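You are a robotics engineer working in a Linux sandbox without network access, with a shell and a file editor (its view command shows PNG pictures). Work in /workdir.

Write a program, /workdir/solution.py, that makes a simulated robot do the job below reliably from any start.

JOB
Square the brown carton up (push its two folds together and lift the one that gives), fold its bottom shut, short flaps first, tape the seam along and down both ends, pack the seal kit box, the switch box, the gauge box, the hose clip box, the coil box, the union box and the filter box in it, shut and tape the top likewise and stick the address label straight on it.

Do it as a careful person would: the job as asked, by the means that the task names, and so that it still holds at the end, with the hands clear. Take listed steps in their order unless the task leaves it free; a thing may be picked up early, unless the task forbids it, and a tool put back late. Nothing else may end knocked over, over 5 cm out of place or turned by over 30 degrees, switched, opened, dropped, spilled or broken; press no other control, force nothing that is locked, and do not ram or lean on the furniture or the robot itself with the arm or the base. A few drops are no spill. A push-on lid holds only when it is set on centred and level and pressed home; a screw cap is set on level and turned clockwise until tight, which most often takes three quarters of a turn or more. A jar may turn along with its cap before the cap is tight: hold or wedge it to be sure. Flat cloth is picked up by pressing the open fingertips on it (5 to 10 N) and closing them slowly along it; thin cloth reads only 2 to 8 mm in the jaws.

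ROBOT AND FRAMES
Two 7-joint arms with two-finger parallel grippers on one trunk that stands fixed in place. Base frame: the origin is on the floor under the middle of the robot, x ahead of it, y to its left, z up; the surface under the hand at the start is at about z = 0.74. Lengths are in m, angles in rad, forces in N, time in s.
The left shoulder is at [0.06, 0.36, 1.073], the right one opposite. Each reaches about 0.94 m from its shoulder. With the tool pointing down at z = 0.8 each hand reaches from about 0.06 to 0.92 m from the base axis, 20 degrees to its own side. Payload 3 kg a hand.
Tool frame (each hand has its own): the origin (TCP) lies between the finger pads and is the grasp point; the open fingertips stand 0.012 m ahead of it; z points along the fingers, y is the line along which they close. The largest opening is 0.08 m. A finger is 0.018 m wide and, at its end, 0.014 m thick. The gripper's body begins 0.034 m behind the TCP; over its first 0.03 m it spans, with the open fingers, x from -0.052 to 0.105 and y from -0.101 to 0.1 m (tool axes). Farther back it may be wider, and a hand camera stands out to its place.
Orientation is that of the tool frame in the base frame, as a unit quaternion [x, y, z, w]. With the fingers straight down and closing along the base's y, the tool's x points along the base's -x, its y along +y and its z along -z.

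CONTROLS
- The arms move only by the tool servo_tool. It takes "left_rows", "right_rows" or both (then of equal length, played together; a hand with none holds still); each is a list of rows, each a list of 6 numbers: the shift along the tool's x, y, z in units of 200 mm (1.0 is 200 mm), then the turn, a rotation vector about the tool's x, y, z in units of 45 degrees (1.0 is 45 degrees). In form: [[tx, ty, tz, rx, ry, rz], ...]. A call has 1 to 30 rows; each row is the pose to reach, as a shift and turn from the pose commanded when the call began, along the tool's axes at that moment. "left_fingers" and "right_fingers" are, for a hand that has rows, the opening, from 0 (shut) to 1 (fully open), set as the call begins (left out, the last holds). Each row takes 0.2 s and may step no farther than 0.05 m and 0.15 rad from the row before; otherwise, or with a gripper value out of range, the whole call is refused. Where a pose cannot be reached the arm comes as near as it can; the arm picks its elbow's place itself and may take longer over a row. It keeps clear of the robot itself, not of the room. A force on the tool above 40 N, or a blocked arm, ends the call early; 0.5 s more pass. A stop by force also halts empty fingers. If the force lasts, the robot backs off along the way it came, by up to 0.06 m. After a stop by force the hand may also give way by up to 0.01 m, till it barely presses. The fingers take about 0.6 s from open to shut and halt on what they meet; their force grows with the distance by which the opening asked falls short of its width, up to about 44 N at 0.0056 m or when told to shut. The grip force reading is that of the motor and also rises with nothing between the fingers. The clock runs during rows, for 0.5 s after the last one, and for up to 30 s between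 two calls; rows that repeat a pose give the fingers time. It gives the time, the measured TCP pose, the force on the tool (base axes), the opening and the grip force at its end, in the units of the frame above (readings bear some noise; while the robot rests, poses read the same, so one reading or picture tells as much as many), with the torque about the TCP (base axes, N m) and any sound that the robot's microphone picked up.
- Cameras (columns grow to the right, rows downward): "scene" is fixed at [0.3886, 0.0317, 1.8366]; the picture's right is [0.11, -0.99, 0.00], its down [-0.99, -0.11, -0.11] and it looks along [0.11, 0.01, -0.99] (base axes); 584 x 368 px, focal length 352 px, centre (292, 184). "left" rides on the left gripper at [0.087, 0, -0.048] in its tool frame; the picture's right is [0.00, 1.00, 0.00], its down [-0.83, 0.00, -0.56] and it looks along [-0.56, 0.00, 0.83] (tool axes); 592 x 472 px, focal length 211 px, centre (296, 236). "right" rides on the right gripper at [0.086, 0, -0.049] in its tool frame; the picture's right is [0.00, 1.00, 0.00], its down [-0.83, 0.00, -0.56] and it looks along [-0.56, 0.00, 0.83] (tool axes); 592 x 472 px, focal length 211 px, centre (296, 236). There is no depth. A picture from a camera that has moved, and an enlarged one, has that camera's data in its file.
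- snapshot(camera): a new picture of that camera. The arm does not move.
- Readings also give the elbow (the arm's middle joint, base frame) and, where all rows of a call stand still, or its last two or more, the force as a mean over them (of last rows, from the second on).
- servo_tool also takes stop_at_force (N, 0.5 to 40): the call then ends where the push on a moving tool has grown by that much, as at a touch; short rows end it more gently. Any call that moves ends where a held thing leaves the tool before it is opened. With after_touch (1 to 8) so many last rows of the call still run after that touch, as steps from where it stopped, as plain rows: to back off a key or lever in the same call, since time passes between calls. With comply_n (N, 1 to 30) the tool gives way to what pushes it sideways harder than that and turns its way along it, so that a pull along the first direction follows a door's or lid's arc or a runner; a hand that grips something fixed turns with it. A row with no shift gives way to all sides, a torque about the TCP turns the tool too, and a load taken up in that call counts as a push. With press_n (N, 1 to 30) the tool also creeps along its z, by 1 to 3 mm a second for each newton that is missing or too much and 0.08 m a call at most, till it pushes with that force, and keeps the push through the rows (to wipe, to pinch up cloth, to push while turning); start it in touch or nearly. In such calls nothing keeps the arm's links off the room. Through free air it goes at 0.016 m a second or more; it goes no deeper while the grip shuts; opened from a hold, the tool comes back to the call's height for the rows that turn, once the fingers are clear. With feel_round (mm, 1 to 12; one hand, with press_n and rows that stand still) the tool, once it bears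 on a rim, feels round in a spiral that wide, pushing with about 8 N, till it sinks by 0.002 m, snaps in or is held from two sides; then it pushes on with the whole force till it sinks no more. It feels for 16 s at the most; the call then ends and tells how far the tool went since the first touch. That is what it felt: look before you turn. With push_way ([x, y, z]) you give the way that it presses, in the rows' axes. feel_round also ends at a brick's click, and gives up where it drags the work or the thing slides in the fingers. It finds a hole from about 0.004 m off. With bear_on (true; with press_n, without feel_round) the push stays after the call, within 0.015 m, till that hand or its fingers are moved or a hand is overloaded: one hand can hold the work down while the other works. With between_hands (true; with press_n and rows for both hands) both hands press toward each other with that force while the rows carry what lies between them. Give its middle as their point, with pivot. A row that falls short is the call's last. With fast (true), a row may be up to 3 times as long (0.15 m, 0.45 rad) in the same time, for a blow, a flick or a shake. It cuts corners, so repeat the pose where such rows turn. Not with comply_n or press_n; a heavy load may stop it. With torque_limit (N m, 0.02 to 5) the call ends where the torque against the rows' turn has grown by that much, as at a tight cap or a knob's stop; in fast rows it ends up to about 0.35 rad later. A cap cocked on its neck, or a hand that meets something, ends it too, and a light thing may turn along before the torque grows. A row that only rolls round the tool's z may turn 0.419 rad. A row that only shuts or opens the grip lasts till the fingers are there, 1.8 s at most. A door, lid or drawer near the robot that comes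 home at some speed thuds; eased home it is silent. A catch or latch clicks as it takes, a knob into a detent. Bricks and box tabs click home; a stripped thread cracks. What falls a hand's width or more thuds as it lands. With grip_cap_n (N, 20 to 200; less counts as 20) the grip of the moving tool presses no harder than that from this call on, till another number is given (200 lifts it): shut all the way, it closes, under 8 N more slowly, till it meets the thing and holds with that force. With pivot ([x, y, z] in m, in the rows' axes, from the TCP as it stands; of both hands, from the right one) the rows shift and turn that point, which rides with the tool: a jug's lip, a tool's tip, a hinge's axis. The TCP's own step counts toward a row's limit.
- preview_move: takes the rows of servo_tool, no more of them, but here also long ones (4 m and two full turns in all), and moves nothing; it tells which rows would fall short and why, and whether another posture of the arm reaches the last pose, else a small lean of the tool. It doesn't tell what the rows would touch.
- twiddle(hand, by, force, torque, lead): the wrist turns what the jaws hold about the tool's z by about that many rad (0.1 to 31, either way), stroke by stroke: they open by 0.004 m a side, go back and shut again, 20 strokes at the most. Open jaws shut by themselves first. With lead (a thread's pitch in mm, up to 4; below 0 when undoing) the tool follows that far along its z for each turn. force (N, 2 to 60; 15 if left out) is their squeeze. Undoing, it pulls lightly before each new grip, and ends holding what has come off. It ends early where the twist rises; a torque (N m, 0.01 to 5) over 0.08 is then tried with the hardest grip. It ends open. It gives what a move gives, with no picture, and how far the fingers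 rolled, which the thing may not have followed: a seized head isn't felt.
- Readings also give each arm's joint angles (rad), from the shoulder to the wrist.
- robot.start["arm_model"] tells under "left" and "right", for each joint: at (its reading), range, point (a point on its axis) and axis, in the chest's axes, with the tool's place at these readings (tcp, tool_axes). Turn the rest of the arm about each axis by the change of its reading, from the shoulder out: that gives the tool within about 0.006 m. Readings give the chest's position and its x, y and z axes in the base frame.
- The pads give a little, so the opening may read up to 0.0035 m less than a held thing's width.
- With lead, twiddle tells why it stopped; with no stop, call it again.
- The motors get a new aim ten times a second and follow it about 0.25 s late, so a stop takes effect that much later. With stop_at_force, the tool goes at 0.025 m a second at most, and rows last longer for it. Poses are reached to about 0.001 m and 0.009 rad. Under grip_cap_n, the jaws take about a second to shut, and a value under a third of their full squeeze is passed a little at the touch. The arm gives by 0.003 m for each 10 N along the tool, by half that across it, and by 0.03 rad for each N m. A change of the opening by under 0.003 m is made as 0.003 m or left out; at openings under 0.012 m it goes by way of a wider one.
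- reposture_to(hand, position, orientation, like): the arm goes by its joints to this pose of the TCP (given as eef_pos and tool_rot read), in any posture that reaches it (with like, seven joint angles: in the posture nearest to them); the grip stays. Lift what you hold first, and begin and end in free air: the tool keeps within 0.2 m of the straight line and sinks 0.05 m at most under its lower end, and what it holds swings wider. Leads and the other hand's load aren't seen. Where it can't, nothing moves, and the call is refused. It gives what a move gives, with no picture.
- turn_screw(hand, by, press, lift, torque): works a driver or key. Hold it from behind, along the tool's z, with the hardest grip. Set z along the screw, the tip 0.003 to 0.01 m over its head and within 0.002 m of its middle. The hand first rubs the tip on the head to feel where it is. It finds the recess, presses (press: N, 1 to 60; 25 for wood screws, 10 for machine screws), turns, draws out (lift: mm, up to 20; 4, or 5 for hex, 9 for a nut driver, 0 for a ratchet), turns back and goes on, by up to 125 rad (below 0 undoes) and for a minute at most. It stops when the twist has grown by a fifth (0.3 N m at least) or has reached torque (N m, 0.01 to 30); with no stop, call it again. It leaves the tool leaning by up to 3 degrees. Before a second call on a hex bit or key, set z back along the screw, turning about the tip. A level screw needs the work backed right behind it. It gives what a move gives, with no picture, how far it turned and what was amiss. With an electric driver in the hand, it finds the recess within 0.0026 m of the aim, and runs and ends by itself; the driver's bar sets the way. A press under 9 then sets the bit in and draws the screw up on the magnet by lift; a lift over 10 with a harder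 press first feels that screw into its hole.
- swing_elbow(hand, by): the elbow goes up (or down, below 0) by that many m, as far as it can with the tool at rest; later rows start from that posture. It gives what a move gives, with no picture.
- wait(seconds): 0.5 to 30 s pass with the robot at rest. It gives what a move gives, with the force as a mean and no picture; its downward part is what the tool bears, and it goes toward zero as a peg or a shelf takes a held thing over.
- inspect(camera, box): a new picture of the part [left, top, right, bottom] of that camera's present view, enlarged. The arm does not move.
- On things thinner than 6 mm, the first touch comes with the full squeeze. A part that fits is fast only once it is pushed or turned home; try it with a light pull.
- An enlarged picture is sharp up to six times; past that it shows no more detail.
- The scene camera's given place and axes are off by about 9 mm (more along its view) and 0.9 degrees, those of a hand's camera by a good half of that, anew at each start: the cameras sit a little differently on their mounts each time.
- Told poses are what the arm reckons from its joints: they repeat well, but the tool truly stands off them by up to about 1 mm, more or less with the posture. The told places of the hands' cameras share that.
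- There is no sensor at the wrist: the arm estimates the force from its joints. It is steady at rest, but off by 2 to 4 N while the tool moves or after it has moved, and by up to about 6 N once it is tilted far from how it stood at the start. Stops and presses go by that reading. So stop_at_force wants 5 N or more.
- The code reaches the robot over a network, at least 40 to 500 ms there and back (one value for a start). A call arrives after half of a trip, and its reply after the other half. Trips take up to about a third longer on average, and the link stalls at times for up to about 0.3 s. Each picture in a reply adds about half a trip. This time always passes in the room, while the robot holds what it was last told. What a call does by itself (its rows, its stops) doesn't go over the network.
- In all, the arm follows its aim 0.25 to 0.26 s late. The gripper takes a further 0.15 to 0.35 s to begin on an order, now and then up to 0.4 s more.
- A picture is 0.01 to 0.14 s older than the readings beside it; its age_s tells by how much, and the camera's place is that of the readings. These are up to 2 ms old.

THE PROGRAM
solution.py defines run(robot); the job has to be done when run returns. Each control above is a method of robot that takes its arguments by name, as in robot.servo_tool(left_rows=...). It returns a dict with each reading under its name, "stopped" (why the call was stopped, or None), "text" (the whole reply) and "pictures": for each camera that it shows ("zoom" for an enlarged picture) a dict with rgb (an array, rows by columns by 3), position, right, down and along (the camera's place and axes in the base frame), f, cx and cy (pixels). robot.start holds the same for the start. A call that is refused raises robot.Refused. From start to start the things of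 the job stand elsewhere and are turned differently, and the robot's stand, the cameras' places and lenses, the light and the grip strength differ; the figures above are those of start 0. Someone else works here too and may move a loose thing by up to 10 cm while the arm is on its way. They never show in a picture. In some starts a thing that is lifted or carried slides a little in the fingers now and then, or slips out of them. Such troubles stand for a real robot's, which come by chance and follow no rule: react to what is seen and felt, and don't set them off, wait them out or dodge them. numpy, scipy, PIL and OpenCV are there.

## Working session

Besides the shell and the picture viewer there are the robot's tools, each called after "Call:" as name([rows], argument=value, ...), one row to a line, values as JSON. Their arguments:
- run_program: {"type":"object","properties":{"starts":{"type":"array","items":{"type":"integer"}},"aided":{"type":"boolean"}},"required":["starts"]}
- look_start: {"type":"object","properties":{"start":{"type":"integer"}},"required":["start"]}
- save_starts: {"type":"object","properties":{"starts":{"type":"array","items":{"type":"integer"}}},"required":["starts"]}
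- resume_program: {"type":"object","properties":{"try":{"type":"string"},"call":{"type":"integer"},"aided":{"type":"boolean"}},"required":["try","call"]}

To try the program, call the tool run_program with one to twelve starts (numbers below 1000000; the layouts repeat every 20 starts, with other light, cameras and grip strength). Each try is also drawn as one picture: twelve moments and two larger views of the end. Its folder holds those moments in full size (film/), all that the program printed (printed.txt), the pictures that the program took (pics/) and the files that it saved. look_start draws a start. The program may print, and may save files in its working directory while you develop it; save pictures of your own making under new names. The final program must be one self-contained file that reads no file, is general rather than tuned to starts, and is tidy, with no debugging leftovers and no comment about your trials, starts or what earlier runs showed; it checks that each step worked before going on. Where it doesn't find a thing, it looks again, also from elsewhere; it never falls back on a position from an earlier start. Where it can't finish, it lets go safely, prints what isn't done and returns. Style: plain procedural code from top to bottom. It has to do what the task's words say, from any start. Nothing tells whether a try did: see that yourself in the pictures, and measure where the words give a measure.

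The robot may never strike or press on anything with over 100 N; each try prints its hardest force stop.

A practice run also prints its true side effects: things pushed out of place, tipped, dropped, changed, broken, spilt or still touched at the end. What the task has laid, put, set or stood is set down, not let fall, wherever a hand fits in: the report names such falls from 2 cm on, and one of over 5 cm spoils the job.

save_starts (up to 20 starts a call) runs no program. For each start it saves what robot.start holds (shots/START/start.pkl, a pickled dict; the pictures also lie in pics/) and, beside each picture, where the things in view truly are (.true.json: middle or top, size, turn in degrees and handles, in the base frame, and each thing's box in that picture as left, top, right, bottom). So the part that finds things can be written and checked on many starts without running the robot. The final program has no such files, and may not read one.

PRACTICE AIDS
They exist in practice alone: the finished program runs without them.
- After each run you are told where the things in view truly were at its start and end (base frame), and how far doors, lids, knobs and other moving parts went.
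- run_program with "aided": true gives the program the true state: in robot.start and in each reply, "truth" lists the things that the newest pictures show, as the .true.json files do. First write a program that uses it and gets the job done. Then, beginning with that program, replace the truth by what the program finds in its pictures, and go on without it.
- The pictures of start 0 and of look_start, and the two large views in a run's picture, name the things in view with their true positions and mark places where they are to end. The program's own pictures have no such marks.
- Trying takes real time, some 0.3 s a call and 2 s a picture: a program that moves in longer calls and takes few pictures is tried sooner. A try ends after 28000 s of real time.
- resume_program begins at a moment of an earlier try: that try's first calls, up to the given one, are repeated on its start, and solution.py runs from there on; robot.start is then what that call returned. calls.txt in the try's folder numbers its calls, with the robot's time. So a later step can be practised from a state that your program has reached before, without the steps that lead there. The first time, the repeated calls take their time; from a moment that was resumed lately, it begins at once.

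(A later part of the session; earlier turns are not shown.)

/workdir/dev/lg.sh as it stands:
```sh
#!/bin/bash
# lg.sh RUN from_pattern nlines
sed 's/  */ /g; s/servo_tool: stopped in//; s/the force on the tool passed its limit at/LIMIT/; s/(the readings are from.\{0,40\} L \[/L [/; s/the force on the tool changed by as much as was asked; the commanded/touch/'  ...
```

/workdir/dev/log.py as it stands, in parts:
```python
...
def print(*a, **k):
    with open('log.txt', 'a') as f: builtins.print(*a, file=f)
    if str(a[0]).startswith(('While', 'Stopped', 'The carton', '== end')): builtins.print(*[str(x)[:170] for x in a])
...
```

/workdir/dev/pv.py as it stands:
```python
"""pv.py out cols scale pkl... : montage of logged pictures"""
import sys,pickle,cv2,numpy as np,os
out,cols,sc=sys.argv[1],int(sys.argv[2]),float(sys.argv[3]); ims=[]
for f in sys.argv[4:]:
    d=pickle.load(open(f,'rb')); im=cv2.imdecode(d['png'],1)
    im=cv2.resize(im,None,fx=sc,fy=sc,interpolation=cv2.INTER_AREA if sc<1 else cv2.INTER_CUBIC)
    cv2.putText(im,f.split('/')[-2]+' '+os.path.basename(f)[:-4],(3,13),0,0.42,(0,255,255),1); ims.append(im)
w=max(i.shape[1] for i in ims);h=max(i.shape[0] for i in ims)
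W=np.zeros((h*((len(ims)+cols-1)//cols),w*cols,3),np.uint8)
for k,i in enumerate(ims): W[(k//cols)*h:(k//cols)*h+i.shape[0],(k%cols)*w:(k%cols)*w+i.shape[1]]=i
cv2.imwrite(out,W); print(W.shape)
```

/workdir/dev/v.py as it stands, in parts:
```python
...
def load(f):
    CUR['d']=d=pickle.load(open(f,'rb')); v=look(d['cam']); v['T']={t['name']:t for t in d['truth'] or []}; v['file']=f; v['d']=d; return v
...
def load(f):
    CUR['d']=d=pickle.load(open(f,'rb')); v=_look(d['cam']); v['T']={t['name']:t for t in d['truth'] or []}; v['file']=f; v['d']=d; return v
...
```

View /tmp/a.png

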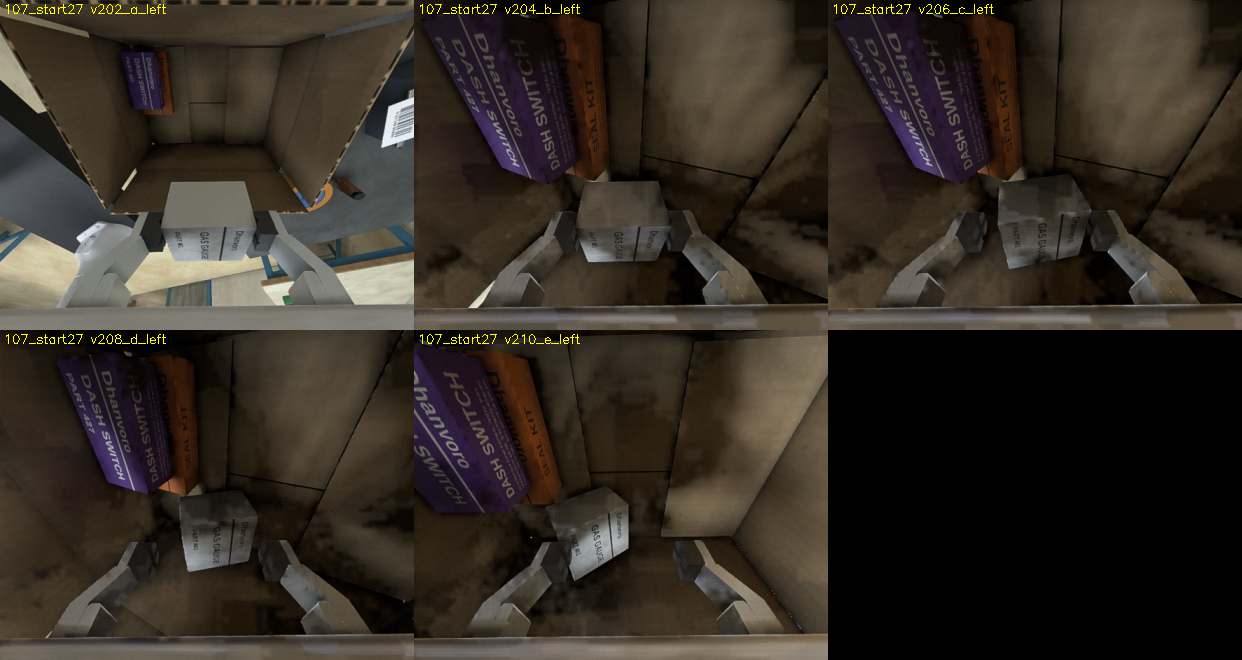

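```bash
cd /workdir; for r in 106_start22 106_start39 106_start38; do echo "--- $r"; dev/lg.sh $r 'stage 0' 999 190 | grep -B2 -A2 -E "LIMIT|ASTRAY|blocked|short" | head -34; done; dev/lg.sh 106_start39 'stage 7' 60 120 | grep -vE "LIMIT|ASTRAY"
```

```text
--- 106_start22
 seal kit box [ 0.751 0.207 98.322] err [0.8 0. ] 0.3
 switch box [ 0.662 0.228 30.491] err [ 0.2 -0.2] -0.5
 call 219 t=524  row 1 (left hand): LIMIT 40 N L [0.6555, 0.2235, 0.7684] [0.4, -0.3, 1.8] R [0.4505, -0.4499, 1.1599] [0.2, 0.3, -1.1]
 not inside switch box
 switch box [ 0.663 0.227 30.725] err [1.2 0.2] -0.3
--- 106_start39
 switch box [ 0.766 0.089 128.057] err [ 1. -1.] 0.1
 hose clip box [ 0.769 -0.054 43.115] err [ 0.7 -0.4] 0.1
 call 61 t=126  row 20 (left hand): LIMIT 41 N L [0.5622, 0.134, 0.7936] [1.5, -0.4, 2.3] R [0.4091, -0.4497, 1.1599] [-1.2, 0.7, 0.4]
 hose clip box [ 0.768 -0.054 42.11 ] err [ 1. -0.6] 0.1
 seal kit box [ 0.674 0.067 10.228] err [1.9 0.1] 0.2
 call 92 force left 35 at [0.5673, 0.1377, 0.7781]
 call 92 ASTRAY ('left', array([0.567, 0.138, 0.778]), array([0.56 , 0.135, 0.761]), [0.45, 0.539, -0.033, 2.187, 0.089, 0.4, 0.518])
 call 93 force left 33 at [0.5683, 0.1375, 0.7777]
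 call 94 force left 30 at [0.6699, 0.0628, 0.758]
 call 96 ASTRAY ('left', array([0.668, 0.06 , 0.94 ]), array([0.674, 0.067, 0.96 ]), [0.527, 0.534, -0.075, 1.655, 0.017, 0.967, 0.627])
== stage 2 squaring the carton up: call 103 t=234
 carton lying [ 0.498 -0.186 -0.477] rack 89.8 [ 0. -0. 0. -0.] share 0.89 err [ 0.2 -1. ] 0.5
--- 106_start38
 gun [ 0.44 -0.529 4.987] err [ 2.3 -0.4] -0.0
 grip 33.0 left q [1.021, 0.654, -0.108, 1.459, 0.077, 1.03, 1.415]
 call 158 t=388  row 29 (right hand): the arm was blocked (upper arm on the other arm); the commanded pose L [0.4862, -0.2174, 0.941] [-4.9, -2.6, 6.1] R [0.73, -0.0773, 1.1555] [-3.7, 1.6, 
 call 160 t=391  row 1 (left hand): the arm was blocked (hand on something outside); the commanded pose is L [0.486, -0.2173, 0.941] [-2.7, -0.9, 1.4] R [0.7295, -0.0778, 1.156] [-3.4, 1.3, 
 call 162 t=395  row 6 (left hand): the arm was blocked (arm near the other arm); the commanded pose is no L [0.486, -0.217, 0.9708] [-2.6, -1.5, -1.3] R [0.7291, -0.0774, 1.1562] [-3.1, 2.2
 carton bottom up [ 0.556 -0.177 29.915] rack 88.9 [89. 90. 89. 69.] share 0.91 err [ 43.5 -75.4] -0.1
 gun [ 0.442 -0.53 4.891] err [2.3 0.3] -0.1
== stage 7 packing the boxes: call 363 t=911
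 seal kit box [ 0.667 0.062 10.106] err [2.3 0.4] 0.1
 switch box [ 0.456 0.194 127.895] err [ 1.3 -1.6] -0.1
 gauge box [ 0.532 0.075 51.06 ] err [ 1.3 -0.4] 0.1
 hose clip box [ 0.499 0.388 42.167] err [2.3 0.4] 0.2
 coil box [ 0.526 0.281 121.468] err [ 1.4 -0.9] -0.5
 union box [ 0.625 0.232 87.101] err [0.6 0.8] 0.1
 filter box [0.394 0.047 3.656] err [ 0.7 -0.7] -0.3
== stage 8 folding the top shut: call 477 t=1140
 carton upright [ 0.5 -0.082 -89.072] rack 90.3 [-1. -2. -1. 1.] share 0.97 err [-85.9 -2.7] -0.1
 carton upright [ 0.501 -0.084 -89.289] rack 90.5 [90. 59. -0. 0.] share 0.95 err [-85.5 -2.7] -0.3
 carton upright [ 0.544 -0.081 28.898] rack 90.2 [90. 62. 0. -2.] share 0.94 err [-41.9 75.3] -0.1
 carton upright [ 0.545 -0.087 32.607] rack 90.3 [89. 88. 51. 52.] share 0.93 err [-46.6 71.4] -0.4
== stage 9 taping the top: call 529 t=1285
 gun [ 0.496 -0.582 5.911] err [ 2.4 -1.4] -0.1
 grip 40.3 left q [0.946, 0.571, -0.089, 1.843, 0.075, 0.73, 1.388]
 call 550 t=1329  row 6 (right hand): touch L [0.4798, -0.1304, 0.857] [1.3, 1.2, 0.4] R [0.6772, -0.0019, 1.0311] [-0.9
 call 565 t=1384  row 5 (right hand): touch L [0.5247, -0.0121, 0.8594] [-0.6, 2.2, -0.4] R [0.5555, -0.5763, 0.7669] [-
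 carton upright [ 0.549 -0.085 33.029] rack 90.3 [90. 90. 88. 88.] share 0.98 err [-47.3 72.2] 0.0
 tape True
== stage 10 sticking the label on: call 577 t=1405
 carton upright [ 0.558 -0.084 -15.053] rack 90.4 [90. 90. 90. 87.] share 0.98 err [22.1 83.8] -0.1
 label [ 0.791 -0.399 -0.001] err [0.9 1.1] -0.0
 carton upright [ 0.557 -0.085 -14.876] rack 90.4 [90. 90. 86. 86.] share 0.88 err [21.7 83.5] 0.1
 label on carton True [0.005 0.042 0.099]
 carton upright [ 0.557 -0.085 -14.909] rack 90.4 [90. 90. 86. 86.] share 0.88 err [21.8 83.5] 0.1
 label on carton True [0.005 0.042 0.294]
The carton is packed, taped and labelled.
== end: call 626 t=1520
```

```bash
cd /workdir; dev/lg.sh 106_start39 'stage 0' 30 150 | grep -B99 'stage 2'; ls runs/106_start39 | grep -E "^v0[3-9]" | tr '\n' ' '; python3 dev/pv.py /tmp/a.png 3 0.7 runs/106_start39/v0{56,58}*.pkl runs/106_start39/v0[89]*_confirmbox*.pkl runs/106_start22/v21[4-9]*.pkl 2>&1 | tail -1; sed -n 214,221p runs/106_start22/calls.txt
```

```text
== stage 0 looking the table over: call 0 t=0
 table 0.36400000000000016 0.5000000000000009 0.8240000000000005 spot (0.49900000000000017, -0.18)
== stage 1 making room: call 27 t=41
 switch box [ 0.765 0.154 129.882] err [ 1.2 -0.7] -0.1
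 call 32 t=53  row 7 (left hand): touch p L [0.7643, 0.1526, 0.7751] [1.0, 1.0, -1.0] R [0.3597, -0.3401, 1.1895] [-0.7, -1.0, -0.1]
 switch box [ 0.766 0.089 128.057] err [ 1. -1.] 0.1
 hose clip box [ 0.769 -0.054 43.115] err [ 0.7 -0.4] 0.1
 call 61 t=126  row 20 (left hand): LIMIT 41 N L [0.5622, 0.134, 0.7936] [1.5, -0.4, 2.3] R [0.4091, -0.4497, 1.1599] [-1.2, 0.7, 0.4]
 hose clip box [ 0.768 -0.054 42.11 ] err [ 1. -0.6] 0.1
 seal kit box [ 0.674 0.067 10.228] err [1.9 0.1] 0.2
 call 92 force left 35 at [0.5673, 0.1377, 0.7781]
 call 92 ASTRAY ('left', array([0.567, 0.138, 0.778]), array([0.56 , 0.135, 0.761]), [0.45, 0.539, -0.033, 2.187, 0.089, 0.4, 0.518])
 call 93 force left 33 at [0.5683, 0.1375, 0.7777]
 call 94 force left 30 at [0.6699, 0.0628, 0.758]
 call 96 ASTRAY ('left', array([0.668, 0.06 , 0.94 ]), array([0.674, 0.067, 0.96 ]), [0.527, 0.534, -0.075, 1.655, 0.017, 0.967, 0.627])
== stage 2 squaring the carton up: call 103 t=234
v030_confirmbox_left.pkl v039_seeboxes_left.pkl v041_seeboxes_left.pkl v044_confirmbox_left.pkl v052_seeboxes_left.pkl v054_seeboxes_left.pkl v057_confirmbox_left.pkl v070_seeboxes_left.pkl v072_seeboxes_left.pkl v075_confirmbox_left.pkl v083_seeboxes_left.pkl v085_seeboxes_left.pkl v088_confirmbox_left.pkl FileNotFoundError: [Errno 2] No such file or directory: 'runs/106_start39/v056*.pkl'
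214 516.7 s reposture_to
215 518.5 s servo_tool
216 518.7 s snapshot
217 520.3 s servo_tool
218 522.5 s servo_tool
219 523.8 s servo_tool
220 526.1 s wait
221 528.0 s servo_tool
```

```bash
cd /workdir; python3 dev/pv.py /tmp/a.png 2 0.9 runs/106_start39/v05[24]*.pkl runs/106_start39/v085*.pkl runs/106_start22/v216*.pkl; python3 - <<'E'
import pickle
for f in ('106_start39/v054_seeboxes_left','106_start39/v085_seeboxes_left','106_start22/v216_confirmbox_left'):
    d=pickle.load(open('/workdir/runs/'+f+'.pkl','rb')); print(f,[(t['name'][:5],t['centre'],t['yaw']) for t in d['truth'] if 'box' in t['name']])
E
```

```text
(850, 1066, 3)
106_start39/v054_seeboxes_left [('seal ', [0.672, 0.067, 0.752], 10.0), ('switc', [0.455, 0.196, 0.754], 128.0), ('gauge', [0.538, 0.081, 0.758], 50.0), ('hose ', [0.768, -0.054, 0.755], 43.0), ('coil ', [0.525, 0.282, 0.76], -58.0), ('union', [0.624, 0.231, 0.753], 87.0), ('filte', [0.393, 0.048, 0.759], -176.0)]
106_start39/v085_seeboxes_left [('seal ', [0.672, 0.067, 0.752], 10.0), ('switc', [0.455, 0.196, 0.754], 128.0), ('gauge', [0.538, 0.08, 0.758], 49.0), ('hose ', [0.497, 0.388, 0.755], 42.0), ('coil ', [0.525, 0.282, 0.76], -58.0), ('union', [0.624, 0.231, 0.753], 87.0), ('filte', [0.393, 0.048, 0.759], -176.0)]
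106_start22/v216_confirmbox_left [('seal ', [0.518, -0.131, 0.759], 63.0), ('switc', [0.662, 0.228, 0.754], 31.0), ('gauge', [0.791, 0.05, 0.758], -62.0), ('hose ', [0.628, 0.133, 0.755], -119.0), ('coil ', [0.621, 0.024, 0.76], 15.0), ('union', [0.473, 0.146, 0.753], -156.0), ('filte', [0.555, 0.226, 0.759], -21.0)]
```

View /tmp/a.png

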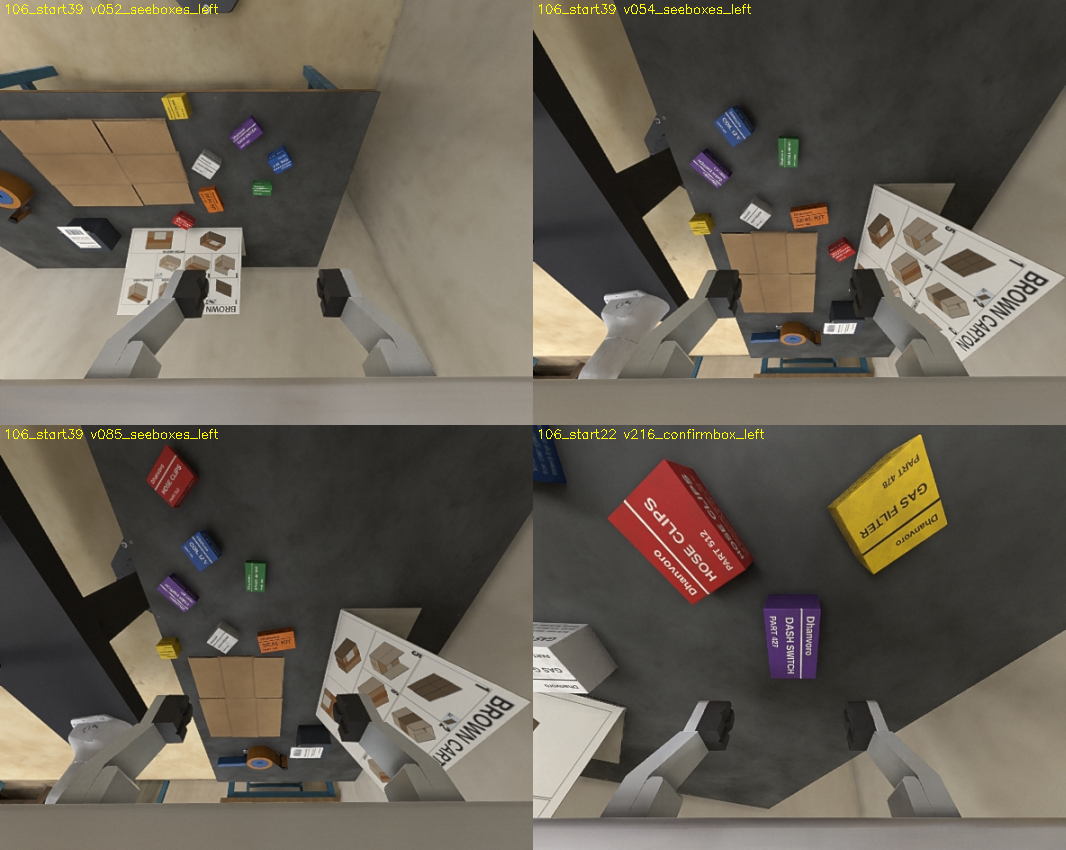

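```bash
cd /workdir; sed -n '/^def gun_grasp/,/^def box_grasps/p' src/c_steps.py; dev/lg.sh 106_start38 'stage 4' 22 260; for d in runs/10[56]_start*; do echo $(basename $d) $(grep -m1 "table" $d/log.txt | grep -o "xx"; grep -m1 "spot" $d/log.txt | sed 's/.*spot//' | cut -c1-50) $(grep -m1 "left q" $d/log.txt | sed 's/.*left q//'); done
```

```text
def gun_grasp(gun):
    return gun @ down(GUN_GRIP, 0, TABLE + 0.027)


def gun_points():
    """Points on the hand and the tape gun in it, in the hand's frame."""
    rounds = [(ROLLER, 0.014), (ROLL, ROLL_RADIUS), ((-0.055, 0), 0.014), ((0, 0), 0.014), ((0.195, 0), 0.03)]
    gun = [[GUN_GRIP - u - radius * cos(angle), v + radius * sin(angle), z]
           for (u, v), radius in rounds for angle in range(0, 360, 30) for z in (-0.031, 0.027)]
    return np.vstack([carry(turn(Y, state["gun tilt"]), gun), hand_points(0.022)])


def swing_gun(lying, standing, parts):
    """Carry the gun between a pose over its place and one at the carton, wide of the left hand and low over the rest."""
    def between(part, lag):
        pose = blend(lying, standing, 1 - (1 - part) ** 2)
        pose[1:3, 3] = lying[1:3, 3] + (standing - lying)[1:3, 3] * (part ** lag, part)
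        return pose

    carton = carton_block(state["carton"], (TOP_RIM if state["lie"] == "upright" else BOTTOM_RIM) + CARD - TABLE)
    points = gun_points()
    for lag in np.linspace(1, 1.6, 5):
        path = skim([between(part, lag) for part in parts], points, fixed_blocks() + [carton])
        if clearance(np.vstack([carry(pose, points) for pose in path]), hand_blocks("left")) > 0.055:
            break
    go("right", *path, between(parts[-1], 1), step=0.035)


def take_gun():
    """Take the tape gun by its handle, looking at it from above and once more from close by."""
    travel("right", raised(gun_grasp(state["gun"]), 0.25), gun_grasp(state["gun"]))
    see_gun()
    go("right", raised(gun_grasp(state["gun"]), 0.1), grip=0.05)
    confirm_gun()
    grasp = gun_grasp(state["gun"])
    go("right", raised(grasp, 0.035), step=0.03)
    if go("right", grasp, step=0.006, touch=12):
        raise Failed("the fingers came down on something at the tape gun")
    set_grip("right", 0)
    if not 0.016 < opening("right") < 0.026:
        raise Failed("the fingers did not close on the tape gun's handle")
    state.setdefault("gun home", state["gun"])
    state.update({"gun tilt": 0, "gun level": handle_tilt()})
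    go("right", raised(grasp, 0.025), step=0.01)


def lay_gun_down():
    """Put the tape gun back where it was first taken."""
    grasp = gun_grasp(state["gun home"])
    swing_gun(raised(grasp, 0.025), state["aim"]["right"], steps(1, 0, 20))
    go("right", raised(grasp, 0.015), step=0.02)
    go("right", raised(grasp, -0.003), step=0.004, touch=8)
    set_grip("right", 0.05)
    state["gun"] = state.pop("gun home")
    go("right", raised(grasp, 0.25))


def steadying(carton, top, height):
    """The left hand's open fingertips on the left edge of the shut carton."""
    return carton @ tool([0.02, 0.074, top + 0.0135 + height], [0, -sin(22), -cos(22)], Y)


def run_tape(carton, rim):
    """Roll tape up the far end, along the seam and down the near end, and tip the blade through it."""
    top, end = rim + CARD, HALF_LONG + CARD + ROLLER_RADIUS

    def gun(x, height, lean):
        """The hand's pose with the roller at x and a height over the top, and the handle leaning up from level."""
        roller = tool([x, 0, top + height], Y, [-cos(lean), 0, sin(lean)])
        return carton @ roller @ shift(ROLLER[0] - GUN_GRIP, -ROLLER[1], 0) @ turn(Y, -state["gun tilt"])

    def roll(*stations):
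        go("right", *[gun(*station[:3]) for station in stations], step=[station[3] for station in stations])

    def feel_top():
        """The roller's height when it just touches the top, which depends on where the handle is held."""
        for _ in range(2):
            if not go("right", gun(0.114, ROLLER_RADIUS - 0.01, 92), step=0.002, touch=6):
                raise Failed("the roller does not meet the carton")
            height = pose_of("right")[2, 3] - gun(0.114, 0, 92)[2, 3]
            if height < ROLLER_RADIUS + 0.005:
                break
        return height

    def holding(height):
        return carton @ down(-0.08, 0, top + 0.012 + height)

    def aside(pose, x, y):
        return carton @ shift(x, y, 0) @ np.linalg.inv(carton) @ pose

    travel("left", holding(0.16), holding(0))
    confirm_carton(*HANDS)
    go("left", holding(0.06), holding(-0.008), step=[0.03, 0.005], grip=0.08)
    take_gun()
    swing_gun(state["aim"]["right"], gun(end + 0.025, 0.04, 92), steps(0, 1, 20))
    for _ in range(2):
        see_gun_tilt()
        roll((end + 0.012, -0.056, 92, 0.02))
    # The weaker the grip, the more the handle yields before the roller presses hard enough for the tape to stick.
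    push = np.interp(state["reply"]["right_grasp_force"], [25, 36], [0.022, 0.014])
    roll((end - 0.008, -0.056, 92, 0.004), (end - push, -0.044, 92, 0.004), (end - push - 0.001, -0.008, 92, 0.006))
    roll((end - 0.004, 0.022, 92, 0.004), (0.114, 0.022, 92, 0.004), (0.114, 0.018, 92, 0.002))
    level = feel_top()
    go("left", holding(-0.008), step=0.003)
    roll((0.114, level - 0.003, 92, 0.002), (0.025, level - 0.0035, 98, 0.008))
    go("left", holding(0.03), carton @ down(-0.08, 0.14, top + 0.11), step=[0.01, 0.04])
    go("left", aside(steadying(carton, top, 0.1), -0.05, 0.09), steadying(carton, top, 0.02),
       steadying(carton, top, -0.010), step=[0.045, 0.03, 0.003], grip=0.06)
    see_gun_tilt()
    wall = -HALF_LONG - CARD - level
    roll((-0.04, level - 0.003, 70, 0.008), (-0.116, level - 0.005, 45, 0.006))
    roll((wall - 0.012, level + 0.002, 30, 0.005), (wall - 0.012, -0.014, 12, 0.005), (wall + 0.005, -0.014, 12, 0.003))
    roll((wall + 0.005, -0.04, 12, 0.005), (wall + 0.006, -0.072, 24, 0.005))
    roll((wall + 0.003, -0.072, 52, 0.004), (wall - 0.028, -0.072, 50, 0.005))
    go("right", aside(state["aim"]["right"], 0, -0.14), aside(gun(-0.025 - end, -0.06, 85), 0, -0.14), step=0.03)
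    lay_gun_down()
    go("left", steadying(carton, top, 0.03), aside(steadying(carton, top, 0.15), 0, 0.1), step=[0.01, 0.045])
    park()


# ---------------------------------------------------------------- boxes

def box_grasps(name, box):
== stage 4 folding the bottom shut: call 58 t=134
 carton bottom up [ 0.484 -0.18 89.793] rack 89.6 [90. 90. -1. 1.] share 0.92 err [89.1 -0.7] -0.2
 carton bottom up [ 0.547 -0.179 28.383] rack 89.2 [90. 63. 0. -0.] share 0.90 err [ 41.6 -76.4] 0.4
 carton bottom up [ 0.548 -0.179 28.34 ] rack 89.1 [90. 90. 51. 52.] share 0.89 err [ 41.4 -77.1] 0.3
== stage 5 taping the bottom: call 101 t=253
 gun [ 0.439 -0.528 5.171] err [ 1.9 -0.4] 0.2
 grip 32.9 left q [1.021, 0.641, -0.096, 1.48, 0.068, 1.021, 1.401]
 call 122 t=295  row 6 (right hand): touch L [0.4775, -0.2186, 0.9411] [-2.7, -2.5, 1.1] R [0.6858, -0.1041, 1.1147] [-2.8, 2.1, -2.0]
 call 137 t=349  row 5 (right hand): touch L [0.5349, -0.1037, 0.9436] [-0.5, -1.0, 1.1] R [0.498, -0.5238, 0.7674] [-1.6, 0.5, -1.8]
 carton bottom up [ 0.555 -0.177 29.76 ] rack 89.0 [90. 90. 90. 68.] share 0.92 err [ 43.5 -75.1] -0.2
 gun [ 0.44 -0.529 4.987] err [ 2.3 -0.4] -0.0
 grip 33.0 left q [1.021, 0.654, -0.108, 1.459, 0.077, 1.03, 1.415]
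 call 158 t=388  row 29 (right hand): the arm was blocked (upper arm on the other arm); the commanded pose L [0.4862, -0.2174, 0.941] [-4.9, -2.6, 6.1] R [0.73, -0.0773, 1.1555] [-3.7, 1.6, -7.4]
 call 160 t=391  row 1 (left hand): the arm was blocked (hand on something outside); the commanded pose is L [0.486, -0.2173, 0.941] [-2.7, -0.9, 1.4] R [0.7295, -0.0778, 1.156] [-3.4, 1.3, -7.0]
 call 162 t=395  row 6 (left hand): the arm was blocked (arm near the other arm); the commanded pose is no L [0.486, -0.217, 0.9708] [-2.6, -1.5, -1.3] R [0.7291, -0.0774, 1.1562] [-3.1, 2.2, -4.6]
 carton bottom up [ 0.556 -0.177 29.915] rack 88.9 [89. 90. 89. 69.] share 0.91 err [ 43.5 -75.4] -0.1
 gun [ 0.442 -0.53 4.891] err [2.3 0.3] -0.1
 grip 32.9 left q [1.014, 0.658, -0.103, 1.45, 0.073, 1.033, 1.417]
 call 197 t=465  row 6 (right hand): touch L [0.4868, -0.2185, 0.941] [-2.0, -0.1, -0.2] R [0.6879, -0.098, 1.114] [-3.5, -0.1, -4.4]
 call 212 t=520  row 5 (right hand): touch L [0.5402, -0.1026, 0.9434] [-1.2, -0.5, 1.2] R [0.5036, -0.5246, 0.7671] [0.1, -0.6, -3.8]
 carton bottom up [ 0.562 -0.176 31.329] rack 88.9 [90. 90. 90. 90.] share 0.92 err [ 45.7 -74.6] 0.3
 tape True
== stage 6 turning the carton over: call 224 t=541
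105_start21 (0.48, -0.14807134159771934) [0.977, 0.555, -0.075, 1.621, 0.049, 0.96, 1.389]
105_start23 (0.48, -0.18) [1.052, 0.639, -0.129, 1.487, 0.091, 1.014, 1.4]
105_start24 (0.5030000000000001, -0.14598595698908978) [0.972, 0.548, -0.068, 1.635, 0.044, 0.958, 1.393]
105_start32 (0.54, -0.18) [1.021, 0.632, -0.098, 1.497, 0.065, 1.016, 1.407]
105_start34 (0.49900000000000017, -0.1) [0.941, 0.436, -0.07, 1.813, 0.038, 0.888, 1.351]
105_start39 (0.49900000000000017, -0.18) [1.025, 0.635, -0.099, 1.491, 0.065, 1.016, 1.407]
106_start20 (0.49900000000000017, -0.18) [1.03, 0.644, -0.105, 1.475, 0.077, 1.025, 1.408]
106_start22 (0.54, -0.18) [1.047, 0.646, -0.124, 1.475, 0.089, 1.023, 1.395]
106_start25 (0.48, -0.18) [0.969, 0.459, -0.042, 1.777, 0.026, 0.902, 1.407]
106_start27 (0.54, -0.1) [0.922, 0.447, -0.056, 1.798, 0.035, 0.895, 1.36]
106_start30 (0.48, -0.18) [1.004, 0.508, -0.073, 1.698, 0.042, 0.935, 1.419]
106_start31 (0.48, -0.18) [1.044, 0.628, -0.124, 1.503, 0.086, 1.014, 1.391]
106_start38 (0.48, -0.18) [1.021, 0.641, -0.096, 1.48, 0.068, 1.021, 1.401]
106_start39 (0.49900000000000017, -0.18) [1.031, 0.656, -0.115, 1.457, 0.084, 1.03, 1.4]
```

```bash
cd /workdir; ls runs/106_start38 | grep -E "^v1[0-4]" | tr '\n' ' '; python3 dev/pv.py /tmp/a.png 2 1 runs/106_start38/v14*_seecarton*.pkl;  grep -h "^ *carton" runs/10[0-6]*/log.txt | grep -E "\[ ?(8|9)[0-9]\. +(8|9)[0-9]\. +([6-9][0-9])\. +([6-9][0-9])\.\]" | sed 's/.*rack [0-9.]* //; s/share.*//' | awk '{gsub(/[\[\]]/,""); m=($3<$4)?$3:$4; print int(m)}' | sort -n | uniq -c | tr '\n' ';'
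```

```text
v100_seecarton_left.pkl v101_seecarton_right.pkl v103_confirmcarton_left.pkl v104_confirmcarton_right.pkl v107_seegun_right.pkl v109_confirmgun_right.pkl v113_takegun_right.pkl v116_seeguntilt_right.pkl v118_seeguntilt_right.pkl v127_seeguntilt_right.pkl v143_seecarton_left.pkl v144_seecarton_right.pkl v146_confirmcarton_left.pkl v147_confirmcarton_right.pkl (472, 1184, 3)
      1 65;      2 68;      1 69;      1 74;      2 75;      1 78;      1 79;      4 82;      6 84;     13 85;     16 86;     21 87;      5 88;     12 90;
```

View /tmp/a.png

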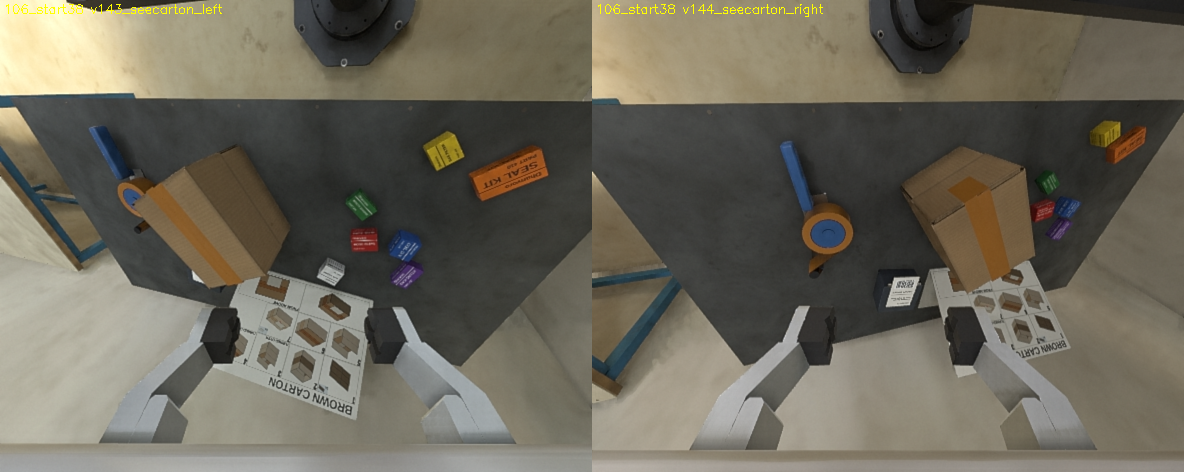

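```bash
cd /workdir; cp -r src /tmp/src_106; sed -n 1,75p src/a_base.py; cat dev/ed.py
```

```text
"""Square a carton, tape its bottom, pack seven boxes, tape its top and label it.

Poses are 4 x 4 matrices in the base frame, lengths are in metres and angles in degrees.
The carton's frame lies on the floor under its middle, with x along the seam and z up.
"""
from contextlib import suppress
from itertools import chain, islice

import cv2
import numpy as np
from scipy.optimize import least_squares
from scipy.spatial.transform import Rotation

HANDS = {"left": 1, "right": -1}
X, Y, Z = np.eye(3)
TABLE = 0.74
state = {}


class Failed(Exception):
    """A move or a step could not be done."""


class GivenUp(Exception):
    """A step could not be done in several tries."""


# ---------------------------------------------------------------- geometry

def sin(degrees):
    return np.sin(np.radians(degrees))


def cos(degrees):
    return np.cos(np.radians(degrees))


def unit(vector):
    return np.asarray(vector, float) / np.linalg.norm(vector)


def wrap(degrees, period=360.0):
    return (degrees + period / 2) % period - period / 2


def shift(x, y, z):
    pose = np.eye(4)
    pose[:3, 3] = x, y, z
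    return pose


def turn(axis, degrees):
    cross = np.array([[0, -axis[2], axis[1]], [axis[2], 0, -axis[0]], [-axis[1], axis[0], 0]])
    pose = np.eye(4)
    pose[:3, :3] += sin(degrees) * cross + (1 - cos(degrees)) * cross @ cross
    return pose


def ground(x, y, yaw):
    return shift(x, y, 0) @ turn(Z, yaw)


def yaw_of(pose):
    return np.degrees(np.arctan2(pose[1, 0], pose[0, 0]))


def carry(pose, points):
    return np.asarray(points, float) @ pose[:3, :3].T + pose[:3, 3]


def raised(pose, height):
    return shift(0, 0, height) @ pose


def tool(position, along, camera):
def sub(f,*pairs):
    f='/workdir/'+f; s=open(f).read()
    for a,b in pairs:
        assert s.count(a)==1,(f,a,s.count(a)); s=s.replace(a,b)
    open(f,'w').write(s)
```

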